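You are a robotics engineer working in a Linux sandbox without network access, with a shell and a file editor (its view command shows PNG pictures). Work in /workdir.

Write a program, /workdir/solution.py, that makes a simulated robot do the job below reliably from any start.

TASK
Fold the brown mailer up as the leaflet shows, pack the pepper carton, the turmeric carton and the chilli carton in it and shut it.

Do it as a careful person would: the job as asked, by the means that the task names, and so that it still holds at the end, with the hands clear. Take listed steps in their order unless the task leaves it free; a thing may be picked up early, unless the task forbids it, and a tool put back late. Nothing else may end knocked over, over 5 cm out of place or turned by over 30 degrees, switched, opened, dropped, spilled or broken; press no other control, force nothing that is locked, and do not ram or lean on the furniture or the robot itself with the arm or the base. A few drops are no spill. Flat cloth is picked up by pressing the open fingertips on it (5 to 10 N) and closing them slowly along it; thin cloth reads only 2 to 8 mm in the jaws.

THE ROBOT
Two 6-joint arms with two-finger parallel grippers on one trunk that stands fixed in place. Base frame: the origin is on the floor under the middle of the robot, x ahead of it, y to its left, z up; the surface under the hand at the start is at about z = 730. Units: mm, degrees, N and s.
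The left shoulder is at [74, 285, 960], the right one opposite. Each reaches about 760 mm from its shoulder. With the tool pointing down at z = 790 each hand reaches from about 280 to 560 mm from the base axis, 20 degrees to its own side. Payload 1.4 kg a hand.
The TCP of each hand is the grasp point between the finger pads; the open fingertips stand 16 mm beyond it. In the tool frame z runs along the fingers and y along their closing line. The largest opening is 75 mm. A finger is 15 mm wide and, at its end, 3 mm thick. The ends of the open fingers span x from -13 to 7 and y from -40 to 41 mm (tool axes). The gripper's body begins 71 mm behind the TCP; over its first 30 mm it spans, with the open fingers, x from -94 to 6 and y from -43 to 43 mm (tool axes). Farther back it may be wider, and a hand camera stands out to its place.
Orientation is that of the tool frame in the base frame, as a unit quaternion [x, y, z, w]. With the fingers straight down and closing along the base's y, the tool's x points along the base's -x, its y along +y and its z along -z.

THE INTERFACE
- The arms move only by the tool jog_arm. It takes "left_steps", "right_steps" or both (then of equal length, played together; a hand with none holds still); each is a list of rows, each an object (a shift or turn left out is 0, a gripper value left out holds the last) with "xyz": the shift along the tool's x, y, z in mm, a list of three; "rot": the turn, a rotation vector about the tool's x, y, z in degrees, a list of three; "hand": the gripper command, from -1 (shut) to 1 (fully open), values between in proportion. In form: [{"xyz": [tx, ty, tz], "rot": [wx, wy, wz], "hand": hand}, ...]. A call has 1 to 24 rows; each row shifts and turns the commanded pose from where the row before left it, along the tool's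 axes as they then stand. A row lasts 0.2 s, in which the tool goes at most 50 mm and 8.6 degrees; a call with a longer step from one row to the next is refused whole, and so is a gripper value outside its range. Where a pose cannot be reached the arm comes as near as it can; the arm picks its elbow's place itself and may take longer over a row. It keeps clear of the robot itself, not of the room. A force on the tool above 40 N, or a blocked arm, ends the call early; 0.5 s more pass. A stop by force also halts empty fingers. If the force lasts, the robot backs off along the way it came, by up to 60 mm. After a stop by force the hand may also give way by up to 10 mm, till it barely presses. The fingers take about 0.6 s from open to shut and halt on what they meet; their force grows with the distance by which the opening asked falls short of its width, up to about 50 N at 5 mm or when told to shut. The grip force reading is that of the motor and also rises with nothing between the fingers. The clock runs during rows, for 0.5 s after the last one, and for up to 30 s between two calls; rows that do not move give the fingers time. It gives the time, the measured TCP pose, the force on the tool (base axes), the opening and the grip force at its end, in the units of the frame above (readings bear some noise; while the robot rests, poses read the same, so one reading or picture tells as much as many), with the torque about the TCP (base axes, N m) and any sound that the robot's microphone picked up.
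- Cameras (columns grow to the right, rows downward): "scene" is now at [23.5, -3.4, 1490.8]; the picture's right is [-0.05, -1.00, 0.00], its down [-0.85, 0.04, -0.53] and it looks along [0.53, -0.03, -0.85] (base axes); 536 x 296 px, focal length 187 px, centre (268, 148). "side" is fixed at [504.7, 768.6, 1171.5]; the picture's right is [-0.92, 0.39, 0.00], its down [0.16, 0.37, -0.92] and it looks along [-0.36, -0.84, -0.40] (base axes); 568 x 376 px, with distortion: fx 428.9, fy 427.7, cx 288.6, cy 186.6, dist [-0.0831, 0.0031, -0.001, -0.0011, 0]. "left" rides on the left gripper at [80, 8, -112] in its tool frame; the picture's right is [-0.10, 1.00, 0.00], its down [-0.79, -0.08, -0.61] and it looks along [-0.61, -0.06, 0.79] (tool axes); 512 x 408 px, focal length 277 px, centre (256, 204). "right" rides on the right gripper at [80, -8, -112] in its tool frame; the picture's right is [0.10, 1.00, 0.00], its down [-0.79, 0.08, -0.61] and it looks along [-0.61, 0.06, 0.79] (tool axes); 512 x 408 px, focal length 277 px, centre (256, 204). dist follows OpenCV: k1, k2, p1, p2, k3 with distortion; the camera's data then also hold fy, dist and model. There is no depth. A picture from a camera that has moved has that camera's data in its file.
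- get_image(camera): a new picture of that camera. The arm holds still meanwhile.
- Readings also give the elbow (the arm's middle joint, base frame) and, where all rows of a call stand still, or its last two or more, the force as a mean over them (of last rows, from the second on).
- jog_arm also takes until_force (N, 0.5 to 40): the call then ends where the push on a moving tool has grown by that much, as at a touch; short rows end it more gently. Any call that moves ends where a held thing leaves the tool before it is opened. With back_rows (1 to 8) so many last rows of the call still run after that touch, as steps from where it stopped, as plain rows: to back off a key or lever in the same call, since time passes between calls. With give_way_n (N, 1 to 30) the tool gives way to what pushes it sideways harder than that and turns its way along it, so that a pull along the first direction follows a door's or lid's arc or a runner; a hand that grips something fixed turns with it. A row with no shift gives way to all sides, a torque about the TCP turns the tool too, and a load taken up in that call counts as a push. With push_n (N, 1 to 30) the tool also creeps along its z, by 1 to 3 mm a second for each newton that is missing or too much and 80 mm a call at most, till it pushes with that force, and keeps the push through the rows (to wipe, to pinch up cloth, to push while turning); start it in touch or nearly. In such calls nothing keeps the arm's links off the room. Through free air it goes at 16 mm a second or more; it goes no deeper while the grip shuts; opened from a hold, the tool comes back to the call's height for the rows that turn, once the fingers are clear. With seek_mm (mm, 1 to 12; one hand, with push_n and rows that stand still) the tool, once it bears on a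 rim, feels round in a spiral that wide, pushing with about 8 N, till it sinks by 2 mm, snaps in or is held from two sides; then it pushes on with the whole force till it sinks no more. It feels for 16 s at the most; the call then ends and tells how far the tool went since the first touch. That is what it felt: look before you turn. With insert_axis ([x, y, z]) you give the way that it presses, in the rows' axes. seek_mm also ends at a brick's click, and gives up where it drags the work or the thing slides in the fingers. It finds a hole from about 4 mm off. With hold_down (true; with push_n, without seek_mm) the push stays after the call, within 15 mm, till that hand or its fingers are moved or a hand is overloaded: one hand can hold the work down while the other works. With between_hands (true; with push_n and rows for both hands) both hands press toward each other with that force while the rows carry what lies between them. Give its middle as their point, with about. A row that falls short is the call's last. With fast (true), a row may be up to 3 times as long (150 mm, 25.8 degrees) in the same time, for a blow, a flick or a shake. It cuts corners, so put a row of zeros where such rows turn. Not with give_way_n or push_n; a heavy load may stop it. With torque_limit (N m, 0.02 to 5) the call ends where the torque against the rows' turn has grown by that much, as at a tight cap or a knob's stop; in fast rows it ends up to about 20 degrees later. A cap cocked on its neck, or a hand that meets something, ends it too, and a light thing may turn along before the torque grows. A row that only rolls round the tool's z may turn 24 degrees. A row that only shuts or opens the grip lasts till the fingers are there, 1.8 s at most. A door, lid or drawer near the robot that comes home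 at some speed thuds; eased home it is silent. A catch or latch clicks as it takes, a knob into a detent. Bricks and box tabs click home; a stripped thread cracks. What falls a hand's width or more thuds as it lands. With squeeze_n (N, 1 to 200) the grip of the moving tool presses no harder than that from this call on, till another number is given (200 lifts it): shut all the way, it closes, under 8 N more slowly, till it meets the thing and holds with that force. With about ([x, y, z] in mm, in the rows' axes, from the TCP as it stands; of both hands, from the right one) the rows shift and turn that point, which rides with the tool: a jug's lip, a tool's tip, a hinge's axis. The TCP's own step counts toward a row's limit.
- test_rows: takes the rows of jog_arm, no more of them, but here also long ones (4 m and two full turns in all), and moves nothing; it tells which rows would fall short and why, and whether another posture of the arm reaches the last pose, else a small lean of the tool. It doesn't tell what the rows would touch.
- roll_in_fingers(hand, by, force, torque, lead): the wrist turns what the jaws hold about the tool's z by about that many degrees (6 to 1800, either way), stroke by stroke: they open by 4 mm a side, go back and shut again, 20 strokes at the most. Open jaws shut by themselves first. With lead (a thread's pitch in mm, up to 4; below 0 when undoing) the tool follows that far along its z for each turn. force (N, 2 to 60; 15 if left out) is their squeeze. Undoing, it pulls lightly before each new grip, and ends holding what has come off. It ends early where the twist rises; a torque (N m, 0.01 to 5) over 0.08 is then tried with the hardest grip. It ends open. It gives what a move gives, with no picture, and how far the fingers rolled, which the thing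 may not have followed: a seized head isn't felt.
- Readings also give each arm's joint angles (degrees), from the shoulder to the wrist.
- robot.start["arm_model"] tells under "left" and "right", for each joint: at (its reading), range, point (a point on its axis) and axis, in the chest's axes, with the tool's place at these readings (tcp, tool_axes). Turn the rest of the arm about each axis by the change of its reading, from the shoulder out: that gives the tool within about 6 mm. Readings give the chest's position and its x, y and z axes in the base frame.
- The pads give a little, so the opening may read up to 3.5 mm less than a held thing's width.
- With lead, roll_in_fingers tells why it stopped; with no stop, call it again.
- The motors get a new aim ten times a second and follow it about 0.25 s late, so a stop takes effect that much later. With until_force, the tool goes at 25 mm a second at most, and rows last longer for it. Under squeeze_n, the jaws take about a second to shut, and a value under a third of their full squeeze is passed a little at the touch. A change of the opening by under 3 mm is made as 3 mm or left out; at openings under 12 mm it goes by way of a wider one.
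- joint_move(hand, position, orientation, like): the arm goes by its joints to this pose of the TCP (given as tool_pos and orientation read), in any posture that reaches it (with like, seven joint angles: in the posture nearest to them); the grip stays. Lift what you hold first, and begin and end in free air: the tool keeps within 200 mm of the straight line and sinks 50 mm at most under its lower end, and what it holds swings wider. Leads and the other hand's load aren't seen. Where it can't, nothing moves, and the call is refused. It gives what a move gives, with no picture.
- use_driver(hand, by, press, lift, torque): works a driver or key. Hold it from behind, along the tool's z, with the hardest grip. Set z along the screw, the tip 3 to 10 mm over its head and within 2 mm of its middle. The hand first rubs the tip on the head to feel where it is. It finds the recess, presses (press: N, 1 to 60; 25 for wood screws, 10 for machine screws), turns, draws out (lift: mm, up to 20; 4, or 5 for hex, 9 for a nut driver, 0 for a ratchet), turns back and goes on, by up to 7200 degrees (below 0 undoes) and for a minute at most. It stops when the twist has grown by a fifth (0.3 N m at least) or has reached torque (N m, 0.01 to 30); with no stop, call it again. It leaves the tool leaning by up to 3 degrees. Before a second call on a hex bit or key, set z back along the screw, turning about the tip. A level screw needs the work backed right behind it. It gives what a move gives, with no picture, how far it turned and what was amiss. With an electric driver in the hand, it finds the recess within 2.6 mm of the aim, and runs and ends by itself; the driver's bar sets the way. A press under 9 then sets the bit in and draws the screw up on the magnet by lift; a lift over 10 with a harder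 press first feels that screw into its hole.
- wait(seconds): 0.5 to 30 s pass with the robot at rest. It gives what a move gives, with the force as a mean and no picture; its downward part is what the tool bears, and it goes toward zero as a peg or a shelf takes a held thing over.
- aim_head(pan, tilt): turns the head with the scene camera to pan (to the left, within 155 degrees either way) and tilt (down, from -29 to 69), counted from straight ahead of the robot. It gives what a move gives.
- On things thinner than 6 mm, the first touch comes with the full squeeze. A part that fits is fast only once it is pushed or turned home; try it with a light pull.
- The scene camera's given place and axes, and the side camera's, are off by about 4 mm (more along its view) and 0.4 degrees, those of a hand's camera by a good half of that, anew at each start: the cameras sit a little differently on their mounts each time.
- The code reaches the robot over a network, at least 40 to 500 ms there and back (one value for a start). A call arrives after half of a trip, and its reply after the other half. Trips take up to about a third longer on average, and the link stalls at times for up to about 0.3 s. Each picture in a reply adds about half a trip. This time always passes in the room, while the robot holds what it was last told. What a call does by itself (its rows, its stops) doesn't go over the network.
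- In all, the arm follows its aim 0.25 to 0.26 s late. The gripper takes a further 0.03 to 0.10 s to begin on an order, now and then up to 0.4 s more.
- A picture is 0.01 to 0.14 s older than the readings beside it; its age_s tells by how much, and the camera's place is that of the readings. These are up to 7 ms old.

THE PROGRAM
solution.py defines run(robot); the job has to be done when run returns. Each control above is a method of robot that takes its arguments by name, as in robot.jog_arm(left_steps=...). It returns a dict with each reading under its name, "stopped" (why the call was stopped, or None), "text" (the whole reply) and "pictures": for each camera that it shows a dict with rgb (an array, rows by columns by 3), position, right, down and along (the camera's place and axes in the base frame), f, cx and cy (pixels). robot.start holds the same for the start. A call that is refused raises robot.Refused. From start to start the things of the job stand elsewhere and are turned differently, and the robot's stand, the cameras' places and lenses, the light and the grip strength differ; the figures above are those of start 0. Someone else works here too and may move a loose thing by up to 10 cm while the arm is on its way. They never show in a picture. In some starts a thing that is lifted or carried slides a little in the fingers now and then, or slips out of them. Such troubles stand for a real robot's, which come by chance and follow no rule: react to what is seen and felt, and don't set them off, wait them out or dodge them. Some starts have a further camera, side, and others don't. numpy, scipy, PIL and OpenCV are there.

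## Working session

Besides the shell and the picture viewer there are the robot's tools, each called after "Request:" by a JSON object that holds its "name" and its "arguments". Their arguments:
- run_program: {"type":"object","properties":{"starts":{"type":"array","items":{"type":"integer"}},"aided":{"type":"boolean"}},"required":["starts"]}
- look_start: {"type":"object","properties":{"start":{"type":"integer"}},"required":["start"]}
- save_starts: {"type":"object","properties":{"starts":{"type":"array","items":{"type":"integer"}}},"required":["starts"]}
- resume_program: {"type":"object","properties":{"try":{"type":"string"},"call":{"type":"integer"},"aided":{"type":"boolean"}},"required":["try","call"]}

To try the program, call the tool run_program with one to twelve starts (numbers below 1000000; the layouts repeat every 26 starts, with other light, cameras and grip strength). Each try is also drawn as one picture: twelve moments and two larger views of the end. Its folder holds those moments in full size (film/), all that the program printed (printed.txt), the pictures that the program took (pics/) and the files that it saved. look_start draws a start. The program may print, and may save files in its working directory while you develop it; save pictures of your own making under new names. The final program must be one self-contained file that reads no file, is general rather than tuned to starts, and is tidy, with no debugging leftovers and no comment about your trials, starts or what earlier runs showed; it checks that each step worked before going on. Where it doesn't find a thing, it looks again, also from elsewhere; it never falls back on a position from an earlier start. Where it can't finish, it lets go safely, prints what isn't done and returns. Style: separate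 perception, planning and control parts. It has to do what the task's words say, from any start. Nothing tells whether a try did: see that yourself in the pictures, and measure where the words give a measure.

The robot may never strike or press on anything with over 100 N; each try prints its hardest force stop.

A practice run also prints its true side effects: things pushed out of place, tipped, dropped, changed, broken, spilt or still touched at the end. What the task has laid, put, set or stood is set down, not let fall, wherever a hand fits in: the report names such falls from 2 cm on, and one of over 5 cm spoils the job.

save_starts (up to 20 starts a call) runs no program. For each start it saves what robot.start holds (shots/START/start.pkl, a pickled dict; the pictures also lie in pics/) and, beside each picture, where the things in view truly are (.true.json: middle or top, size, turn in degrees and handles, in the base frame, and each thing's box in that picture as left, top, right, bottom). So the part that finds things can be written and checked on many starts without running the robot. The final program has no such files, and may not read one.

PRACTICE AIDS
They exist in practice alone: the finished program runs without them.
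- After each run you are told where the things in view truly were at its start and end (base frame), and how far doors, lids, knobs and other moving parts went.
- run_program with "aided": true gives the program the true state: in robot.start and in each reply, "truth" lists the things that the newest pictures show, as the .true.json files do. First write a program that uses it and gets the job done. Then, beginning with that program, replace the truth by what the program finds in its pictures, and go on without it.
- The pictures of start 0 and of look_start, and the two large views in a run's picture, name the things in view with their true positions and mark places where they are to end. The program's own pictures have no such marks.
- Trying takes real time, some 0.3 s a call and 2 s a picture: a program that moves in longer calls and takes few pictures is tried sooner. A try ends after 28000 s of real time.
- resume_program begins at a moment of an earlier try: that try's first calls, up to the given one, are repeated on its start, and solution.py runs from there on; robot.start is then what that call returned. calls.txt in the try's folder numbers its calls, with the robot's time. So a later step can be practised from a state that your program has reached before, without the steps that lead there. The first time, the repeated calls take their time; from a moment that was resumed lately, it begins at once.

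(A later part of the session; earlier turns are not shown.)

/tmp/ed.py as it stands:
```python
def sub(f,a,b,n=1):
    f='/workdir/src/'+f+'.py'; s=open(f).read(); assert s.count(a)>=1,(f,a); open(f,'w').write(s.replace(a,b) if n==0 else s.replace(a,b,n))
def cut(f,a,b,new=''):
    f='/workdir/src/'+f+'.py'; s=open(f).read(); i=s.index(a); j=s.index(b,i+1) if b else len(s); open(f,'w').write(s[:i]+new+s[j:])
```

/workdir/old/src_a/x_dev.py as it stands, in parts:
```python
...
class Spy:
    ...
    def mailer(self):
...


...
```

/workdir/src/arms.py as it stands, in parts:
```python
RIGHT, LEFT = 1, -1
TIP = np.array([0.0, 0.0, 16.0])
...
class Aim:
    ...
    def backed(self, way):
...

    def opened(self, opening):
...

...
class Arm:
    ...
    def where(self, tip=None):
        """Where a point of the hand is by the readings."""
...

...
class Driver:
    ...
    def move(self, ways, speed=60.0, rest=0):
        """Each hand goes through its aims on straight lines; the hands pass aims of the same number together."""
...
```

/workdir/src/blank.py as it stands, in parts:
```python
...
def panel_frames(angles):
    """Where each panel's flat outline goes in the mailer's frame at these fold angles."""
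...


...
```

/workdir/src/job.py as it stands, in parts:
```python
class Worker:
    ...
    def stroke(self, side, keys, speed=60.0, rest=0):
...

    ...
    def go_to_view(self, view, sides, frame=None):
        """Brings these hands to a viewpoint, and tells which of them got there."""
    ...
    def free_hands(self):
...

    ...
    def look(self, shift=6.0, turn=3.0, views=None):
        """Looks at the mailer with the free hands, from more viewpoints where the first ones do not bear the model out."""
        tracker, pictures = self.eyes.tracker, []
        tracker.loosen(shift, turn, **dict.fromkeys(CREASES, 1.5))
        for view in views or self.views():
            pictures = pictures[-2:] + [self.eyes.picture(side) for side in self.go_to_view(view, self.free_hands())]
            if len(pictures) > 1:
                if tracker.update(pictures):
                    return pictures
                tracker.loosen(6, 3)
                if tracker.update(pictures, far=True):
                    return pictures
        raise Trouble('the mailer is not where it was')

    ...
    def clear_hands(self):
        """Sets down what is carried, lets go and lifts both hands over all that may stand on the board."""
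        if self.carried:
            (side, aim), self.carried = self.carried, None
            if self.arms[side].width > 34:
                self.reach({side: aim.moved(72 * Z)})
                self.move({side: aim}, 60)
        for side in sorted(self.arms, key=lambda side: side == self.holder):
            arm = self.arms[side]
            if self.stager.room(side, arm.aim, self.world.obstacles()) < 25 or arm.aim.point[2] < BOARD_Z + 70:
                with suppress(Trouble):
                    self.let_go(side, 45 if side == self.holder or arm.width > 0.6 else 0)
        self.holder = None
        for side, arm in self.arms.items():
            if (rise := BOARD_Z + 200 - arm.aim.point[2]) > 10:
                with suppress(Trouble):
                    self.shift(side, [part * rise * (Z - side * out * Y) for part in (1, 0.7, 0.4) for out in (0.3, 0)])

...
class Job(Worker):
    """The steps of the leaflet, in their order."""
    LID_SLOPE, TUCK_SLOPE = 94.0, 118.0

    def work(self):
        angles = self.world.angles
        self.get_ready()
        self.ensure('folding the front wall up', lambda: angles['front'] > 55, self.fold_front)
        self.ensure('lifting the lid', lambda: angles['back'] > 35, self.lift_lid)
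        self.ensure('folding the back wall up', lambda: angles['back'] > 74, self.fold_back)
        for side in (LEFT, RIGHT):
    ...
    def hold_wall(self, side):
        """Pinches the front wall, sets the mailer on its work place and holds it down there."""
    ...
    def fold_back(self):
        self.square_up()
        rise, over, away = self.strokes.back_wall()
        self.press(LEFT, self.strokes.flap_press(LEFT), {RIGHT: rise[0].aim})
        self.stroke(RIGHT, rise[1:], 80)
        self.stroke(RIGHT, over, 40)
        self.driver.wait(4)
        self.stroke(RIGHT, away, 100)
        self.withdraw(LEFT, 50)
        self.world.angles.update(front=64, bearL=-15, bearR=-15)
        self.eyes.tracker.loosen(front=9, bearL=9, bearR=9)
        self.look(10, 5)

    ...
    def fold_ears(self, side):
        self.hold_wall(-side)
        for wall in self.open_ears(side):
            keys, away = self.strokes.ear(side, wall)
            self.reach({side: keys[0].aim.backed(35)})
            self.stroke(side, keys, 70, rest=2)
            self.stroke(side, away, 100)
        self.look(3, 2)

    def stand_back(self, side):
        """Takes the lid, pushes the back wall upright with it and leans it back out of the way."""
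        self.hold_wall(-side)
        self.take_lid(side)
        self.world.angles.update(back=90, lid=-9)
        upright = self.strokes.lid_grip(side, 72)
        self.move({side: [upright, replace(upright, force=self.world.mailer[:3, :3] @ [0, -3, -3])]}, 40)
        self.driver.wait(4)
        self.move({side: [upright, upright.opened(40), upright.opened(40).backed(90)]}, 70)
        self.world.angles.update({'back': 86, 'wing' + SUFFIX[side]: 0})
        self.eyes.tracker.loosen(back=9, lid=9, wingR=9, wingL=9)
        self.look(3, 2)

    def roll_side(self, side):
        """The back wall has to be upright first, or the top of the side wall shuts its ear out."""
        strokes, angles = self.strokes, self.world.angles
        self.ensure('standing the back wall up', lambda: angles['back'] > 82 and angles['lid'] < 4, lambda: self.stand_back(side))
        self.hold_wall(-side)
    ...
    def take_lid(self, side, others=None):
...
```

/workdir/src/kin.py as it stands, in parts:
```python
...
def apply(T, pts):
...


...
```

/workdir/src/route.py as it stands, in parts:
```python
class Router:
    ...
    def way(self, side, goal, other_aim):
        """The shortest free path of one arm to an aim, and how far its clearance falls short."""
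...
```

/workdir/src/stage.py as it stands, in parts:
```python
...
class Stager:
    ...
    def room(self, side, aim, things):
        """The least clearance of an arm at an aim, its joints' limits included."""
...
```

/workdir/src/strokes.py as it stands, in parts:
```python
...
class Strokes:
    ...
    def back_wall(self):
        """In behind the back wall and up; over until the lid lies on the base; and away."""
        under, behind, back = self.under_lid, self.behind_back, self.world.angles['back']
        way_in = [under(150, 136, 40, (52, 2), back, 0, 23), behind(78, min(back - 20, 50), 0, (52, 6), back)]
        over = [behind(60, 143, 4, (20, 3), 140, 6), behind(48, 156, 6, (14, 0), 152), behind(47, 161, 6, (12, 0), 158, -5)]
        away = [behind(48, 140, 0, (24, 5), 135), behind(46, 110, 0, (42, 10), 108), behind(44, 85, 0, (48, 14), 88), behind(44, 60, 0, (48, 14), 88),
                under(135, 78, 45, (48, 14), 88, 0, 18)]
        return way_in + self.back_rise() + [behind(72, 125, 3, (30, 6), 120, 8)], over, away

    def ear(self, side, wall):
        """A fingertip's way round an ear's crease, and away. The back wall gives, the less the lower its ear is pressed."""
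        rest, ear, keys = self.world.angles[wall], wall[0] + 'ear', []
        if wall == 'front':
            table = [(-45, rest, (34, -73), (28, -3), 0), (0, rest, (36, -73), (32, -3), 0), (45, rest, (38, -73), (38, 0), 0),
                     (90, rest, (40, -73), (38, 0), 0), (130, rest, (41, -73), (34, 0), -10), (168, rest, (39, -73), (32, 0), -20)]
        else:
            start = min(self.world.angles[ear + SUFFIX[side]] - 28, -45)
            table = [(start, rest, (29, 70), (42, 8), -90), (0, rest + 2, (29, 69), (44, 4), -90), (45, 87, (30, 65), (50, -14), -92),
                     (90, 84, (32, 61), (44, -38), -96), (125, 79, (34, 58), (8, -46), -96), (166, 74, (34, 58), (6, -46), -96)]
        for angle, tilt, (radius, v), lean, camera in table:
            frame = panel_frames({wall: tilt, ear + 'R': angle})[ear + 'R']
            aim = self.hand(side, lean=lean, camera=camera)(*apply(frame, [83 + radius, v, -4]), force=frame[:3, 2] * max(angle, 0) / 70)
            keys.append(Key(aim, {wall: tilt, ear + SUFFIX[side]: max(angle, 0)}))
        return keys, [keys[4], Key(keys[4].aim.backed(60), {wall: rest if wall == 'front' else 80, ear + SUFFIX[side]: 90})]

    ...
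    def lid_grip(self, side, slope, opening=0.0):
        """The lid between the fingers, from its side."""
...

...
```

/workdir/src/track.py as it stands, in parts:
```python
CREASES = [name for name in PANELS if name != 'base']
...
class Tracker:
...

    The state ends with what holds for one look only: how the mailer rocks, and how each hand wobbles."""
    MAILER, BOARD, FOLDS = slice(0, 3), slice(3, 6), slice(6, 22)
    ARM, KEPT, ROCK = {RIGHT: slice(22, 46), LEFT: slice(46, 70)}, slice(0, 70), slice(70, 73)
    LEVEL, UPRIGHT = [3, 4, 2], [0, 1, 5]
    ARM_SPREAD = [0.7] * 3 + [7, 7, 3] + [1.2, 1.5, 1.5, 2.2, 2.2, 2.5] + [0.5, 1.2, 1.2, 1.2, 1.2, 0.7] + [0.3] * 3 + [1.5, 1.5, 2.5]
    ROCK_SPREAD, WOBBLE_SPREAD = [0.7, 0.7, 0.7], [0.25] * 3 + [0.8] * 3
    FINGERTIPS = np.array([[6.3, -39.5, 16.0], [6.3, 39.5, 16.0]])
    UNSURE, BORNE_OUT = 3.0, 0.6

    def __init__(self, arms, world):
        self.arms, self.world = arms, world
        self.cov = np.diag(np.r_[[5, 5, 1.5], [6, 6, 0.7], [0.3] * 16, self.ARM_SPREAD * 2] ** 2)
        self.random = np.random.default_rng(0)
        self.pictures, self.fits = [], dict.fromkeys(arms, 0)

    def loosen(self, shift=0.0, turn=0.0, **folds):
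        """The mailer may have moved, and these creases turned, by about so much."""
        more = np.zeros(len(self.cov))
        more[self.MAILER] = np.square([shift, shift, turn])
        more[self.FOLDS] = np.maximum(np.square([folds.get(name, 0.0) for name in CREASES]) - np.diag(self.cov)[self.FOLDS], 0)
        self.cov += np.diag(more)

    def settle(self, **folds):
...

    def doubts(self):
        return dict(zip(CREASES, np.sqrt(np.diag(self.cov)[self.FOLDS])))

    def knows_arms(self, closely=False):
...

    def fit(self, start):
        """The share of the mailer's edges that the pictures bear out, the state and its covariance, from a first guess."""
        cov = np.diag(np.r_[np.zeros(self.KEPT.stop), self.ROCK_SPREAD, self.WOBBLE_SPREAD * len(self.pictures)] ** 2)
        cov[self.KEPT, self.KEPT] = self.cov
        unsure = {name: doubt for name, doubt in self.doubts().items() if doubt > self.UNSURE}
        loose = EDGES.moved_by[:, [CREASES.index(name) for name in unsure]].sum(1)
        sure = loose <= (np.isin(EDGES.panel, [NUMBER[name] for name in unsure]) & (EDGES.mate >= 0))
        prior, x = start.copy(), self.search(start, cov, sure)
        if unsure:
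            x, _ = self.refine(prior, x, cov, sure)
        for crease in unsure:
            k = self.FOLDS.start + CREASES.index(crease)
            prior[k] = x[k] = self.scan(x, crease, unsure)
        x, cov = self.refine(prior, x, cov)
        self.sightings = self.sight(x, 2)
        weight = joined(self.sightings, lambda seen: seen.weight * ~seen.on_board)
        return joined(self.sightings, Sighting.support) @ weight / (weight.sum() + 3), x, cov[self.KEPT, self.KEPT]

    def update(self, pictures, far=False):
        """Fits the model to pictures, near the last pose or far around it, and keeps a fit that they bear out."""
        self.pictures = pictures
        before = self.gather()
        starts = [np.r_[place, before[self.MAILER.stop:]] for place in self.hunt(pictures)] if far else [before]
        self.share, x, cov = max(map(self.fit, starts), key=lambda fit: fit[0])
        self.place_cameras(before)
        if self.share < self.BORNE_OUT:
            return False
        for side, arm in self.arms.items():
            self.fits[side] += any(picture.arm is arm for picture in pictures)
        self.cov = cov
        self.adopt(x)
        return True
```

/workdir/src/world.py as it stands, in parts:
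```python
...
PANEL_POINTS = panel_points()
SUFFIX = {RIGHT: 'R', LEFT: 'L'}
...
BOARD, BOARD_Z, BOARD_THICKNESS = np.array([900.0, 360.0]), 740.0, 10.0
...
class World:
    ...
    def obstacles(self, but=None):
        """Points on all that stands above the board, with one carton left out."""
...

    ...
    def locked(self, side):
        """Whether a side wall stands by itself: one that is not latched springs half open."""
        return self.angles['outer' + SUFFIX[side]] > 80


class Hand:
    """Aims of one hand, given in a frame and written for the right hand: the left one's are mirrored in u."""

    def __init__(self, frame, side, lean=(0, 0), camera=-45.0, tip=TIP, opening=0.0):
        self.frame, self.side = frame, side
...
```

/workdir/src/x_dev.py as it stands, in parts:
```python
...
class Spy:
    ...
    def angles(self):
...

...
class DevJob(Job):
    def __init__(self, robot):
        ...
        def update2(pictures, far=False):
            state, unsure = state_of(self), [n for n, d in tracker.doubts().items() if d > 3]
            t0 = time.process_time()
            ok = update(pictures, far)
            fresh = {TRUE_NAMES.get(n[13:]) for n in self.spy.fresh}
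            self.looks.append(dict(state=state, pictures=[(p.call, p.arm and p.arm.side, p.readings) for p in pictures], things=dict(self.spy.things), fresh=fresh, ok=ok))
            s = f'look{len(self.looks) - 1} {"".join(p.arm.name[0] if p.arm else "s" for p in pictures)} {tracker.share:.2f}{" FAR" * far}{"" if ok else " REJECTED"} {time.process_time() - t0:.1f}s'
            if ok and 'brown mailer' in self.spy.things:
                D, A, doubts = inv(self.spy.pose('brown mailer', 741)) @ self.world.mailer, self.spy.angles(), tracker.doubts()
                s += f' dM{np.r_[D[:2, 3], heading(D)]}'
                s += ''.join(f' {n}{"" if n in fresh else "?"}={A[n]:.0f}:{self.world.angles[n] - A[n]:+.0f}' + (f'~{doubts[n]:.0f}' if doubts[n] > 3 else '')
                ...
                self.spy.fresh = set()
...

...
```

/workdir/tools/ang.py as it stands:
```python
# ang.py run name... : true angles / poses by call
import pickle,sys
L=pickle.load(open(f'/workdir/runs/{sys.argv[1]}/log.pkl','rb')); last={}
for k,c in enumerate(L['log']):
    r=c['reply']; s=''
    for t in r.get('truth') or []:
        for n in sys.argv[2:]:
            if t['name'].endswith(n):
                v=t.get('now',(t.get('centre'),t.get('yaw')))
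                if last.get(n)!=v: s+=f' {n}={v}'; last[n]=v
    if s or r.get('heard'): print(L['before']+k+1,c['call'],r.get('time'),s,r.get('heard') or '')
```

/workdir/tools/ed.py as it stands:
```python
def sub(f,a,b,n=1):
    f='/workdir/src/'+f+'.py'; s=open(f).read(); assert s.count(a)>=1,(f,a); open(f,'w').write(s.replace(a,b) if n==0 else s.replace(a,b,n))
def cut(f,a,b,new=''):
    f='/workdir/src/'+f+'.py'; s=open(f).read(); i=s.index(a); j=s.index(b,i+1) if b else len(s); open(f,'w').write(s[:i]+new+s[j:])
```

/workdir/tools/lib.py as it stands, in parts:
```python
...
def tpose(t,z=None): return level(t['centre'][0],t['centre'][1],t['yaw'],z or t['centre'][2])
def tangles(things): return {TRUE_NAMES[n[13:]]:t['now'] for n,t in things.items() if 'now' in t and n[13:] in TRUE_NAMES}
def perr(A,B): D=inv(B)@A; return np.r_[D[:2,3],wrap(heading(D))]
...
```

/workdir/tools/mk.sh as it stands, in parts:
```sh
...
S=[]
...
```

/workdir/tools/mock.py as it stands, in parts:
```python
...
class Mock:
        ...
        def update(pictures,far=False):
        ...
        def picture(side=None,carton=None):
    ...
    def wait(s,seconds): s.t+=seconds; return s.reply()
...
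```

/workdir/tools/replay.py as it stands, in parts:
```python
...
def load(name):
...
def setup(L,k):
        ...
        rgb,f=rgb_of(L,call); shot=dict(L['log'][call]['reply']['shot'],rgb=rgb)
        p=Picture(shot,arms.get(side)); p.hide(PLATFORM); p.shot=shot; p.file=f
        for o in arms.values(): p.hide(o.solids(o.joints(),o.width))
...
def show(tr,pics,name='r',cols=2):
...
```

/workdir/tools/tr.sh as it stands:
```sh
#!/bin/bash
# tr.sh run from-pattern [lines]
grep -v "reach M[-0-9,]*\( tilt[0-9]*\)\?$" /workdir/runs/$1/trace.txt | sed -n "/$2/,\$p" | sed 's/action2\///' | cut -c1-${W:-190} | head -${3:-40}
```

```bash
cd /workdir/tools && python3 - <<'E'
from ed import *
sub('strokes',"""(45, 87, (30, 65), (50, -14), -92),
                     (90, 84, (32, 61), (44, -38), -96), (125, 79, (34, 58), (8, -46), -96), (166, 74, (34, 58), (6, -46), -96)]""",
"""(45, 87, (30, 65), (54, -10), -100),
                     (90, 86, (32, 61), (56, -22), -111), (125, 80, (34, 58), (53, -35), -123), (166, 74, (34, 58), (51, -41), -128)]""")
sub('strokes',"over = [behind(60, 143, 4, (20, 3), 140, 6), behind(48, 156, 6, (14, 0), 152), behind(47, 161, 6, (12, 0), 158, -5)]",
 "over = [behind(56, 141, 4, (20, 3), 140, 6), behind(45, 151, 6, (14, 0), 150), behind(44, 155, 7, (12, 0), 154, -5)]")
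sub('job',"""            if self.stager.room(side, arm.aim, self.world.obstacles()) < 25 or arm.aim.point[2] < BOARD_Z + 70:""",
"""            if self.stager.room(side, arm.aim, self.world.obstacles()) < 25 or arm.where(TIP)[2] < BOARD_Z + 70:""")
sub('job',"(rise := BOARD_Z + 200 - arm.aim.point[2])","(rise := BOARD_Z + 200 - arm.where(TIP)[2])")
E
sed -i 's/p.hide(PLATFORM)/p.hide(TRUNK)/' replay.py
cd /workdir; cat > /tmp/r1.py <<'E'
import sys; sys.path.insert(0,'/workdir/tools')
from replay import *
for run,k in (('042_start7',30),('042_start7',29),('042_start2',32),('042_start17',30),('042_start6',29),('042_start6',34),('042_start6',26),('039_start7',-1),('039_start1',-1),('039_start1',-4)):
    L=load(run)
    for mode in (0,1):
        tr,w,pics,look=setup(L,k); A=tangles(look['things'])
        if mode: tr.loosen(**dict.fromkeys([c for c in CREASES if not (w.locked(RIGHT) and c[-1]=='R' and c!='wingR' or w.locked(LEFT) and c[-1]=='L' and c!='wingL' or c[:3]=='top')],9))
        t0=time.time(); ok=tr.update(pics)
        print(run,k,mode,ok,f'{tr.share:.2f} {time.time()-t0:.0f}s',perr(w.mailer,tpose(look['things']['brown mailer'])),' '.join(f'{n}={A[n]:.0f}:{w.angles[n]-A[n]:+.0f}' for n in A if abs(w.angles[n]-A[n])>6))
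E
python3 /tmp/r1.py
```

```text
042_start7 30 0 False 0.55 1s [ 2.3  1.  -0.7] front=71:+20 back=92:-25 wingR=60:-42
042_start7 30 1 True 0.78 5s [ 3.6  1.2 -0.3] innerL=0:+8 wingR=60:-13
042_start7 29 0 True 0.78 2s [ 1.3  2.  -0.7] wingR=60:-42
042_start7 29 1 True 0.77 5s [-0.8  2.2 -0.7] innerL=0:+17 outerL=0:-12 bearL=83:+10 fearR=91:-7 outerR=0:+85 innerR=-0:-13
042_start2 32 0 False 0.57 1s [ -4.8 -11.1  -0.7] front=67:+24 back=92:-23 wingR=61:-44
042_start2 32 1 True 0.82 5s [ -4.2 -10.9  -0.4] innerL=0:+10 wingR=61:-15
042_start17 30 0 False 0.58 1s [-0.8 -1.2 -0.5] back=92:-25 front=68:+22 wingR=60:-43
042_start17 30 1 True 0.84 5s [ 1.8 -1.4 -0.2] wingR=60:-12
042_start6 29 0 True 0.69 1s [-3.3 -4.1  0.2] bearL=-24:+24 front=55:+21 bearR=-24:+25
042_start6 29 1 False 0.39 5s [-13.1  17.8  11.8] bearL=-24:+24 front=55:+19 back=94:+64 lid=9:-14 bearR=-24:+25 wingR=8:+14
042_start6 34 0 True 0.64 2s [-13.   -2.2   0.4] bearL=77:+13 wingL=50:-51 lid=1:+6 bearR=-18:+18
042_start6 34 1 True 0.67 5s [-13.5  -1.9   0.4] innerL=0:+9 bearL=77:+15 fearR=-5:-15 wingL=50:+15 bearR=-18:+14 wingR=8:+15 tuck=-0:+14
042_start6 26 0 False 0.49 1s [-4.   3.6  4.2] bearL=-4:+6 fearR=-4:+6 back=45:+8
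042_start6 26 1 False 0.52 5s [-4.   3.6  4.2] bearL=-4:+6 fearR=-4:+6 back=45:+8
039_start7 -1 0 True 0.87 1s [ 3.5  2.  -0.7] back=67:+58 lid=53:+57
039_start7 -1 1 True 0.86 2s [ 3.6  2.1 -0.7] back=67:+58 lid=53:+57
039_start1 -1 0 True 0.65 0s [ 2.2 -0.7 -0.7] wingL=64:+37 back=68:+58 lid=37:-25 wingR=103:-43 tuck=55:+80
039_start1 -1 1 True 0.84 2s [ 2.7 -1.  -0.3] 
039_start1 -4 0 False 0.59 1s [-56.3  -4.6   3.7] wingL=64:+38 back=68:+57 lid=37:-32 wingR=103:-42 tuck=55:+58
039_start1 -4 1 False 0.53 2s [-56.3  -4.6   3.7] wingL=64:+38 back=68:+57 lid=37:-32 wingR=103:-42 tuck=55:+58
```

```bash
cd /workdir/tools && python3 - <<'E'
from ed import *
sub('track',"""    UNSURE, BORNE_OUT = 3.0, 0.6
""","""    UNSURE, BORNE_OUT, WELL_BORNE_OUT = 3.0, 0.6, 0.76
    FLAPS = [name for name in CREASES if name[:-1] not in ('outer', 'top', 'inner')]
""")
sub('track',"""    def loosen(self, shift=0.0, turn=0.0, **folds):
        \"\"\"The mailer may have moved, and these creases turned, by about so much.\"\"\"
        more = np.zeros(len(self.cov))
        more[self.MAILER] = np.square([shift, shift, turn])
        more[self.FOLDS] = np.maximum(np.square([folds.get(name, 0.0) for name in CREASES]) - np.diag(self.cov)[self.FOLDS], 0)
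        self.cov += np.diag(more)
""","""    def loosened(self, cov, shift, turn, folds):
        more = np.zeros(len(cov))
        more[self.MAILER] = np.square([shift, shift, turn])
        more[self.FOLDS] = np.maximum(np.square([folds.get(name, 0.0) for name in CREASES]) - np.diag(cov)[self.FOLDS], 0)
        return cov + np.diag(more)

    def loosen(self, shift=0.0, turn=0.0, **folds):
        \"\"\"The mailer may have moved, and these creases turned, by about so much.\"\"\"
        self.cov = self.loosened(self.cov, shift, turn, folds)
""")
sub('track',"""    def doubts(self):
        return dict(zip(CREASES, np.sqrt(np.diag(self.cov)[self.FOLDS])))
""","""    def doubts(self, cov):
        return dict(zip(CREASES, np.sqrt(np.diag(cov)[self.FOLDS])))
""")
sub('track',"    def fit(self, start):","    def fit(self, start, doubt):")
sub('track',"cov[self.KEPT, self.KEPT] = self.cov\n        unsure = {name: doubt for name, doubt in self.doubts().items() if doubt > self.UNSURE}",
 "cov[self.KEPT, self.KEPT] = doubt\n        unsure = {name: spread for name, spread in self.doubts(doubt).items() if spread > self.UNSURE}")
sub('track',"""        self.share, x, cov = max(map(self.fit, starts), key=lambda fit: fit[0])
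""","""        self.share, x, cov = max((self.fit(start, self.cov) for start in starts), key=lambda fit: fit[0])
        if 0.4 < self.share < self.WELL_BORNE_OUT and self.world.angles['front'] > 30:
            refolded = self.fit(x, self.loosened(cov, 1, 0.5, dict.fromkeys(self.FLAPS, 9)))
            if refolded[0] > self.share + 0.04:
                self.share, x, cov = refolded
""")
sub('x_dev',"tracker.doubts()","tracker.doubts(tracker.cov)",0)
sub('job',"""            self.stroke(side, away, 100)
        self.look(3, 2)

    def stand_back""","""            self.stroke(side, away, 100)
        self.eyes.tracker.loosen(**{'wing' + SUFFIX[side]: 6})
        self.look(3, 2)

    def stand_back""")
E
cd /workdir; cat > /tmp/r1.py <<'E'
import sys; sys.path.insert(0,'/workdir/tools')
from replay import *
for run,k in (('042_start7',30),('042_start2',32),('042_start17',30),('042_start6',29),('042_start6',34),('042_start6',26),('042_start6',28),('042_start6',35),('039_start1',-1),('039_start1',-4)):
    L=load(run)
    tr,w,pics,look=setup(L,k); A=tangles(look['things'])
    t0=time.time(); ok=tr.update(pics)
    print(run,k,ok,f'{tr.share:.2f} {time.time()-t0:.0f}s',perr(w.mailer,tpose(look['things']['brown mailer'])),' '.join(f'{n}={A[n]:.0f}:{w.angles[n]-A[n]:+.0f}' for n in A if abs(w.angles[n]-A[n])>6))
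    if k==26: show(tr,pics)
E
python3 /tmp/r1.py; ls v | tail -3; tools/mk.sh dev; START=7,6 python3 tools/mock.py 2>&1 | tail -40
```

```text
042_start7 30 True 0.79 4s [ 4.3  1.2 -0.2] wingR=60:-11
042_start2 32 True 0.83 4s [ -2.9 -11.   -0.5] wingR=61:-13
042_start17 30 True 0.83 4s [ 2.3 -1.6 -0.1] wingR=60:-10
042_start6 29 True 0.79 5s [-3.2 -4.1  0.2] 
042_start6 34 True 0.64 5s [-13.   -2.2   0.4] bearL=77:+13 wingL=50:-51 lid=1:+6 bearR=-18:+18
042_start6 26 False 0.49 5s [-4.   3.6  4.2] bearL=-4:+6 fearR=-4:+6 back=45:+8
042_start6 28 True 0.65 10s [-4.8 -2.9 -0.1] 
042_start6 35 True 0.81 4s [-4.8 -2.   0.9] fearR=-5:-12
039_start1 -1 True 0.83 4s [ 2.5 -0.9 -0.4] fearR=89:-96 fearL=89:+7 bearR=90:+26
039_start1 -4 False 0.59 5s [-56.3  -4.6   3.7] wingL=64:+38 back=68:+57 lid=37:-32 wingR=103:-42 tuck=55:+58
fits4.pkl
m.png
r.png
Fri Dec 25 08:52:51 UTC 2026
######## start 7
 211s work/fold_ears.1    !!lm=2j3
 255s work/fold_ears.1    !!rm=2j3
 260s fold_ears/reach    !!rm=1j3
 535s shut_lid/reach    !!rm=2j3
ALL DONE 552.2999999999917
cpu 23
######## start 6
 390s take_carton/reach    !!rm=3j3
 396s work/pack         !!rm=3j3
ALL DONE 551.1999999999916
cpu 21
```

```bash
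cd /workdir/tools && python3 - <<'E'
from ed import *
sub('track',"""    FLAPS = [name for name in CREASES if name[:-1] not in ('outer', 'top', 'inner')]
""","")
sub('track',"dict.fromkeys(self.FLAPS, 9)","dict.fromkeys(self.world.loose_flaps(), 9)")
sub('world',"""        return self.angles['outer' + SUFFIX[side]] > 80
""","""        return self.angles['outer' + SUFFIX[side]] > 80

    def loose_flaps(self):
        \"\"\"The creases that a passing hand can turn.\"\"\"
        ears = [ear + S for side, S in SUFFIX.items() for ear in ('fear', 'bear') if not self.locked(side)]
        return ['lid', 'tuck', 'wingR', 'wingL'] + ears + ['front', 'back'] * (len(ears) == 4)
""")
E
cd /workdir; cat > /tmp/e1.py <<'E'
def EXPERIMENT(job):
    ensure = job.ensure
    job.ensure = lambda what, done, action, tries=3: ensure(what, done, action, 1 if 'shutting' in what else min(tries, 2) if 'packing' in what or 'standing' in what else tries)
    try:
        job.work()
    finally:
        for c in ('scene', 'left', 'right'):
            job.robot.get_image(camera=c)
        print(job.spy.angles())
E
EXP=/tmp/e1.py tools/mk.sh dev - 042_start7:92
```

```text
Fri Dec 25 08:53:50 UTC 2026
```

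View /workdir/v/r.png

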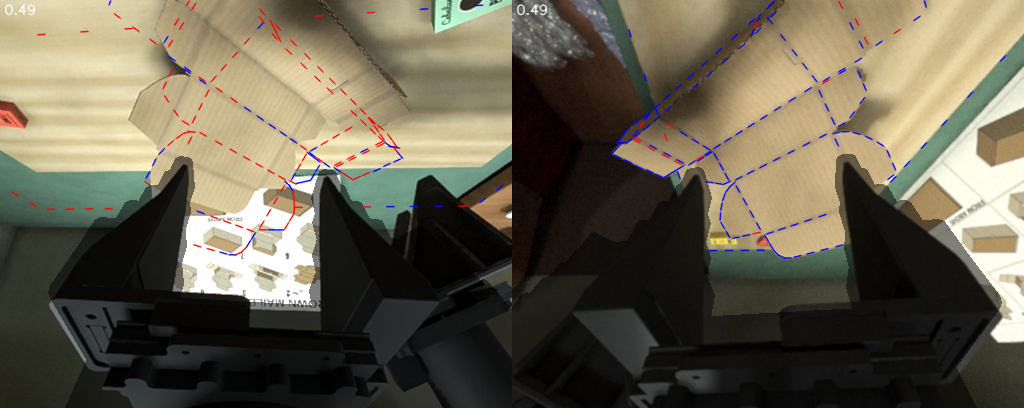

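```bash
cd /workdir && python3 - <<'E'
import pickle
L=pickle.load(open('runs/042_start6/log.pkl','rb'))
for k in range(101,109):
    c=L['log'][k]; r=c['reply']
    print(k+1,c['call'],{a:r[a] for a in r if a in('time','stopped','right_tool_pos','right_contact_force','right_joint angles','right_moment')}, r.get('shot',{}).get('age_s'), r.get('shot',{}).get('position'))
E
cd tools; python3 - <<'E'
from ed import *
sub('job',"pictures = pictures[-2:] + [self.eyes.picture(side) for side in self.go_to_view(view, self.free_hands())]","pictures = (pictures + [self.eyes.picture(side) for side in self.go_to_view(view, self.free_hands())])[-2:]")
E
cd ..;EXP=/tmp/e1.py tools/mk.sh dev - 042_start7:92
```

```text
102 jog_arm {'stopped': None, 'time': 174.6, 'right_tool_pos': [545.7, -99.6, 790.7], 'right_contact_force': [-7.0, -0.1, 1.6], 'right_moment': [-0.04, 0.02, -0.03], 'right_joint angles': [7.7, 79.4, 0.0, 33.6, 59.6, 39.3, 9.6]} None None
103 jog_arm {'stopped': None, 'time': 178.9, 'right_tool_pos': [331.7, -31.5, 939.5], 'right_contact_force': [1.3, 0.9, 1.6], 'right_moment': [-0.03, 0.07, 0.01], 'right_joint angles': [45.4, 7.7, 0.0, 107.9, 35.3, 95.1, 12.8]} None None
104 get_image {'stopped': None} 0.048 [ 230.3 -105.9  996.5]
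105 get_image {'stopped': None} 0.024 [240.5 219.3 992.1]
106 jog_arm {'stopped': None, 'time': 196.4, 'right_tool_pos': [382.5, -96.9, 894.9], 'right_contact_force': [1.5, 0.4, 1.3], 'right_moment': [-0.08, -0.01, -0.04], 'right_joint angles': [21.5, 9.3, 0.0, 121.2, 18.5, 56.2, -36.1]} None None
107 get_image {'stopped': None} 0.041 [ 343.2 -226.7  917.6]
108 get_image {'stopped': None} 0.05 [354.2 334.1 910.1]
109 jog_arm {'stopped': None, 'time': 205.3, 'right_tool_pos': [526.4, -110.4, 792.2], 'right_contact_force': [-0.1, -0.1, 1.0], 'right_moment': [-0.05, -0.01, 0.05], 'right_joint angles': [6.6, 65.6, 0.0, 61.5, 41.3, 39.7, 14.6]} None None
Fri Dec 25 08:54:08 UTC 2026
```

Request:
{"name": "resume_program", "arguments": {"try": "042_start7", "call": 92, "aided": true}}

```text
start 7: the program ran to its end; ended at 336 s after 68 calls; force stops 0; side effects: parcel front is still touched; picture: runs/043_start7/film.png
truly, at the start (base frame, mm): brown mailer middle [401.0, -66.0, 741.0], turned -45.0 degrees; pepper carton middle [216.0, 96.0, 748.0], turned 106.0 degrees; brown mailer inside top [404.0, -63.0, 742.0], turned -45.0 degrees; turmeric carton middle [538.0, -317.0, 748.0], turned 134.0 degrees; chilli carton middle [593.0, -133.0, 748.0], turned 124.0 degrees; brown mailer left wall top middle [302.0, 34.0, 741.0], turned to -0.0 degrees (shut 90.0, open 0.0); brown mailer left inner wall middle [282.0, 53.0, 741.0], turned to -0.0 degrees (shut 90.0, open 0.0); brown mailer left outer wall middle [322.0, 13.0, 741.0], turned to 0.0 degrees (shut 90.0, open 0.0); brown mailer left front ear middle [278.0, -42.0, 741.0], turned to -0.0 degrees (shut 90.0, open 0.0); brown mailer left back ear middle [378.0, 57.0, 741.0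], turned to 0.0 degrees (shut 90.0, open 0.0); brown mailer right front ear middle [424.0, -188.0, 741.0], turned to -0.0 degrees (shut 90.0, open 0.0); brown mailer front wall middle [350.0, -116.0, 741.0], turned to 0.0 degrees (shut 90.0, open 0.0); brown mailer left lid wing middle [434.0, 104.0, 741.0], turned to 0.0 degrees (shut 90.0, open 0.0); brown mailer back wall middle [452.0, -15.0, 741.0], turned to -0.0 degrees (shut 90.0, open 0.0); sample parcel work board middle [449.0, -18.0, 735.0], turned -45.0 degrees; brown mailer right outer wall middle [480.0, -145.0, 741.0], turned to 0.0 degrees (shut 90.0, open 0.0)
truly, at the end (base frame, mm): brown mailer middle [369.0, -19.0, 741.0], turned -89.0 degrees; pepper carton middle [303.0, 301.0, 748.0], turned 148.0 degrees; brown mailer inside top [373.0, -19.0, 742.0], turned -89.0 degrees; turmeric carton middle [538.0, -317.0, 748.0], turned 134.0 degrees; chilli carton middle [627.0, -178.0, 748.0], turned 117.0 degrees; brown mailer left front ear middle [342.0, 63.0, 765.0], turned to 90.5 degrees (shut 90.0, open 0.0); brown mailer front wall middle [324.0, -20.0, 767.0], turned to 90.4 degrees (shut 90.0, open 0.0); brown mailer left outer wall middle [368.0, 92.0, 741.0], turned to 0.2 degrees (shut 90.0, open 0.0); brown mailer left back ear middle [399.0, 64.0, 768.0], turned to 90.0 degrees (shut 90.0, open 0.0); brown mailer left wall top middle [368.0, 121.0, 741.0], turned to -0.1 degrees (shut 90.0, open 0.0); brown mailer right lid wing middle [429.0, -115.0, 838.0], turned to 12.0 degrees (shut 90.0, open 0.0); brown mailer back wall middle [419.0, -19.0, 767.0], turned to 81.1 degrees (shut 90.0, open 0.0); brown mailer left inner wall middle [368.0, 148.0, 741.0], turned to 0.1 degrees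 (shut 90.0, open 0.0); brown mailer left lid wing middle [431.0, 78.0, 837.0], turned to -0.9 degrees (shut 90.0, open 0.0); brown mailer lid middle [432.0, -19.0, 837.0], turned to -1.4 degrees (shut 90.0, open 0.0); brown mailer right front ear middle [344.0, -103.0, 765.0], turned to 90.4 degrees (shut 90.0, open 0.0)
truly, parts that move: brown mailer left wall top turns from 90 (shut) to 0 (open) degrees: -0 at the start, -1 to 1.6 on the way, -0.1 at the end; brown mailer left inner wall turns from 90 (shut) to 0 (open) degrees: -0 at the start, -0 to 1.1 on the way, 0.1 at the end; brown mailer left outer wall turns from 90 (shut) to 0 (open) degrees: 0 at the start, -0.1 to 7.4 on the way, 0.2 at the end; brown mailer left front ear turns from 90 (shut) to 0 (open) degrees: -0 at the start, -8.6 to 172 on the way, 90.5 at the end; brown mailer left back ear turns from 90 (shut) to 0 (open) degrees: 0 at the start, -35.1 to 172 on the way, 90 at the end; brown mailer right front ear turns from 90 (shut) to 0 (open) degrees: -0 at the start, -18.3 to 172 on the way, 90.4 at the end; brown mailer front wall turns from 90 (shut) to 0 (open) degrees: 0 at the start, 0 to 147.4 on the way, 90.4 at the end; brown mailer left lid wing turns from 90 (shut) to 0 (open) degrees: 0 at the start, -14.1 to 0 on the way, -0.9 at the end
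#92 172s folding the back wall up
#102 198s folding the ears in
#120 242s folding the ears in
#139 285s rolling the side walls in
{'topL': -0.1, 'innerL': 0.1, 'outerL': 0.2, 'fearL': 90.5, 'bearL': 90.0, 'fearR': 90.4, 'front': 90.4, 'wingL': -0.9, 'back': 81.1, 'outerR': 0.1, 'innerR': -0.0, 'topR': -0.0, 'lid': -1.4, 'bearR': 90.5, 'wingR': 12.0, 'tuck': 0.1}
CRASH ensure:1743 < ensure:2251 < <lambda>:2280 < roll_side:1914 < <lambda>:1759 < action2:2245 Failure('standing the back wall up')
```

```bash
cd /workdir; W=200 tools/tr.sh 043_start7 "== folding the back" 70; python3 tools/ang.py 043_start7 'back wall' 'mailer lid' 'right lid wing' | tail -22
```

```text
#92 172s == folding the back wall up
#93 176s press/reach M367,-19,-89 fearL=-8 fearR=-7 front=75 back=49 lid=4 wingR=23
#94 178s fold_back/press M367,-19,-89 |l [168  -6  -4] F[ 8 -1 28] w54
#95 182s fold_back M367,-19,-89 back=130 |r [54 -0 57] F[-0  4 -1] w0
#96 184s fold_back M367,-20,-89 bearL=-14 fearR=-4 front=39 back=150 lid=24 bearR=-13 wingR=17 |r [ 56 -13  25] F[ 3 -2 16] w0
#98 193s fold_back M367,-20,-89 fearL=-5 bearL=-15 front=36 back=155 lid=18 bearR=-15 |r [136  80  48] F[-1 -6  1] w0
#99 195s withdraw/shift M365,-17,-89 |l [194  -2  37] F[-1 -2 -1] w54
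#100 198s go_to_view/reach M365,-17,-89 front=58 lid=9
#102 198s look0 rl 0.85 2.5s dM[ 3.1  1.4 -0.3] bearL=-15:+1 front=58:+0 back?=155:-66 lid=9:+3 bearR=-15:+1 wingR=17:-0
#102 198s == folding the ears in
#103 205s pinch_wall/reach M365,-17,-89 back=91
#104 208s hold_wall/pinch_wall M367,-15,-88 tilt1 front=88 back=86 |r [ 57 -44  38] F[ 0 -2  1] w1
#105 209s hold_wall/pinch_wall M373,-18,-89 tilt1 |r [ 59 -39  37] F[-0 -3  1] w1
#106 210s fold_ears/hold_wall M372,-20,-89 |r [ 58 -46  36] F[ 1 -1  4] w1
#110 214s look1 ll 0.83 0.2s dM[ 3.2  2.9 -0.4]
#112 224s fold_ears M371,-20,-89 bearL=172 back=72 |l [53 38 14] F[ 1 -1  3] w0
#113 226s fold_ears M371,-20,-89 bearL=90 |l [113 -12  42] F[-1 -1 -3] w0
#115 235s fold_ears M371,-20,-89 fearL=172 |l [ 48 -37  25] F[2 1 0] w0
#116 237s fold_ears M371,-20,-89 fearL=91 |l [ 93 -13  74] F[-1  2 -2] w0
#120 242s look2 ll 0.85 1.9s dM[ 3.3  1.6 -0.5] fearL=91:+1 bearL?=90:+1 front=90:+0 wingL=-1:-0 back=72:-0
#120 242s == folding the ears in
#121 246s withdraw/shift M371,-20,-89 front=75 |r [ 87 -46  76] F[-0  0 -2] w40
#123 251s hold_wall/pinch_wall M370,-20,-89 tilt1 front=89 back=74 |l [ 57 -46  37] F[ 1 -2  1] w1
#124 252s hold_wall/pinch_wall M370,-20,-89 tilt1 |l [ 56 -46  37] F[ 0 -1  1] w1
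#125 253s fold_ears/hold_wall M370,-19,-89 |l [ 58 -47  35] F[ 2 -1  7] w1
#129 258s look3 rr 0.84 0.6s dM[ 3.9  1.2 -0.6] front=90:-0
#131 267s fold_ears M370,-19,-89 back=69 bearR=172 |r [53 41 15] F[ 1 -0  2] w0
#132 269s fold_ears M370,-19,-89 bearR=90 |r [113  -9  43] F[-2  0 -4] w0
#134 279s fold_ears M370,-19,-89 fearR=172 |r [ 48 -36  26] F[ 0  4 -0] w0
#135 281s fold_ears M370,-19,-89 fearR=90 |r [ 95 -11  76] F[-1  2 -1] w0
#139 285s look4 rr 0.84 2.0s dM[ 1.9  1.1 -0.9] fearR=90:-3 front=90:+0 back=69:-1 bearR?=90:-2 wingR=17:-1
#139 285s == rolling the side walls in
#139 285s == standing the back wall up
#141 294s stand_back/take_lid M370,-19,-89 wingR=3 |r [60 72 77] F[0 4 1] w1
#142 295s stand_back M370,-19,-89 back=85 lid=-12 |r [60 57 79] F[-2 -3  2] w1
#144 303s stand_back M370,-19,-89 back=81 wingR=12 |r [144  66 111] F[-3 -3  1] w40
#145 306s go_to_view/reach M370,-19,-89 lid=-1
#148 309s look5 rr 0.83 1.8s dM[ 4.   1.2 -1.1] wingL=-1:+1 back=81:+0 lid=-1:-1 wingR=12:-0
#148 309s == standing the back wall up
#150 317s stand_back/take_lid M370,-19,-89 wingR=3 |r [60 61 81] F[-0 -0 -0] w1
#151 319s stand_back M370,-19,-89 back=86 lid=-13 |r [59 57 80] F[2 5 5] w1
#153 327s stand_back M369,-19,-89 back=81 wingR=12 |r [145  66 109] F[ 2  5 -2] w40
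#154 331s go_to_view/reach M369,-19,-89 lid=-1
#157 333s look6 rr 0.83 1.5s dM[ 3.8  2.1 -1. ] wingL=-1:+2 back=81:+0 lid=-1:-1 wingR=12:-0
97 wait 189.2  right lid wing=15.8 mailer lid=18.4 back wall=155.0 
98 jog_arm 193.0  right lid wing=16.7 
100 jog_arm 198.4  mailer lid=9.0 
103 jog_arm 205.3  back wall=90.7 
104 jog_arm 208.3  back wall=86.2 mailer lid=8.4 
105 jog_arm 209.2  back wall=86.0 
107 jog_arm 211.8  mailer lid=8.3 
112 jog_arm 223.6  back wall=71.7 
117 jog_arm 239.4  right lid wing=16.8 
123 jog_arm 251.4  back wall=73.5 mailer lid=7.9 
125 jog_arm 253.3  back wall=73.7 
131 jog_arm 266.8  back wall=69.4 
132 jog_arm 268.7  right lid wing=16.9 
141 jog_arm 293.6  right lid wing=3.3 mailer lid=8.9 back wall=68.9 
142 jog_arm 295.2  right lid wing=3.1 mailer lid=-11.8 back wall=85.1 
144 jog_arm 302.7  right lid wing=12.1 back wall=80.9 
145 jog_arm 306.4  mailer lid=-1.4 
150 jog_arm 317.4  right lid wing=3.1 mailer lid=-1.5 back wall=80.4 
151 jog_arm 318.8  right lid wing=3.4 mailer lid=-12.8 back wall=86.0 
152 wait 323.6  mailer lid=-12.9 back wall=86.1 
153 jog_arm 326.9  right lid wing=12.0 back wall=81.1 
154 jog_arm 330.6  mailer lid=-1.4 
```

```bash
cd /workdir/tools && python3 - <<'E'
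from ed import *
sub('job',"""        self.stroke(RIGHT, over, 40)
        self.driver.wait(4)""","""        self.stroke(RIGHT, over, 40)
        self.driver.wait(14)""")
cut('job',"    def stand_back(self, side):","        self.hold_wall(-side)\n        held,",'''    def stand_back(self, side):
        """Takes the lid, pushes the back wall upright with it and leans it back out of the way."""
        self.hold_wall(-side)
        self.take_lid(side)
        self.world.angles.update(back=90, lid=-5)
        upright, push = self.strokes.lid_grip(side, self.LEANING_SLOPE), 0 if self.world.locked(-side) else 6
        self.move({side: [upright, replace(upright, force=self.world.mailer[:3, :3] @ [0, -push, -3])]}, 40)
        self.driver.wait(3)
        self.move({side: [upright, upright.opened(40), upright.opened(40).backed(90)]}, 70)
        self.world.angles['wing' + SUFFIX[side]] = 6
        self.eyes.tracker.loosen(back=6 * bool(push), lid=9, wingR=6, wingL=6)
        self.look(3, 2)

    def roll_side(self, side):
        strokes, angles = self.strokes, self.world.angles
        self.ensure('standing the back wall up', lambda: self.world.free_to_roll(side), lambda: self.stand_back(side))
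''')
sub('job',"    LID_SLOPE, TUCK_SLOPE = 94.0, 118.0","    LEANING_SLOPE, LID_SLOPE, TUCK_SLOPE = 73.0, 94.0, 118.0")
sub('world',"    def loose_flaps(self):",'''    def free_to_roll(self, side):
        """Whether a side wall would pass the lid's wing, and its top come down on the back ear and not shut it out."""
        wing = 'wing' + SUFFIX[side]
        return self.angles['back'] > 79 and apply(panel_frames(self.angles)[wing], PANEL_POINTS[wing])[:, 1].min() > 41

    def loose_flaps(self):''')
E
cd ..; cat > /tmp/e1.py <<'E'
def EXPERIMENT(job):
    ensure = job.ensure
    def ensure2(what, done, action, tries=3):
        try:
            ensure(what, done, action, 1 if 'shutting' in what or 'standing' in what else min(tries, 2) if 'packing' in what or 'rolling' in what else tries)
        except Failure:
            if 'standing' not in what: raise
    job.ensure = ensure2
    try:
        job.work()
    finally:
        if not job.x_mock:
            for c in ('scene', 'left', 'right'):
                job.robot.get_image(camera=c)
            print(job.spy.angles())
E
EXP=/tmp/e1.py tools/mk.sh dev; ALL=1 START=7 python3 tools/mock.py 2>&1 | sed -n '/standing/,$p' | cut -c1-170 | head -120
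```

```text
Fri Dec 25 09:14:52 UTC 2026
```

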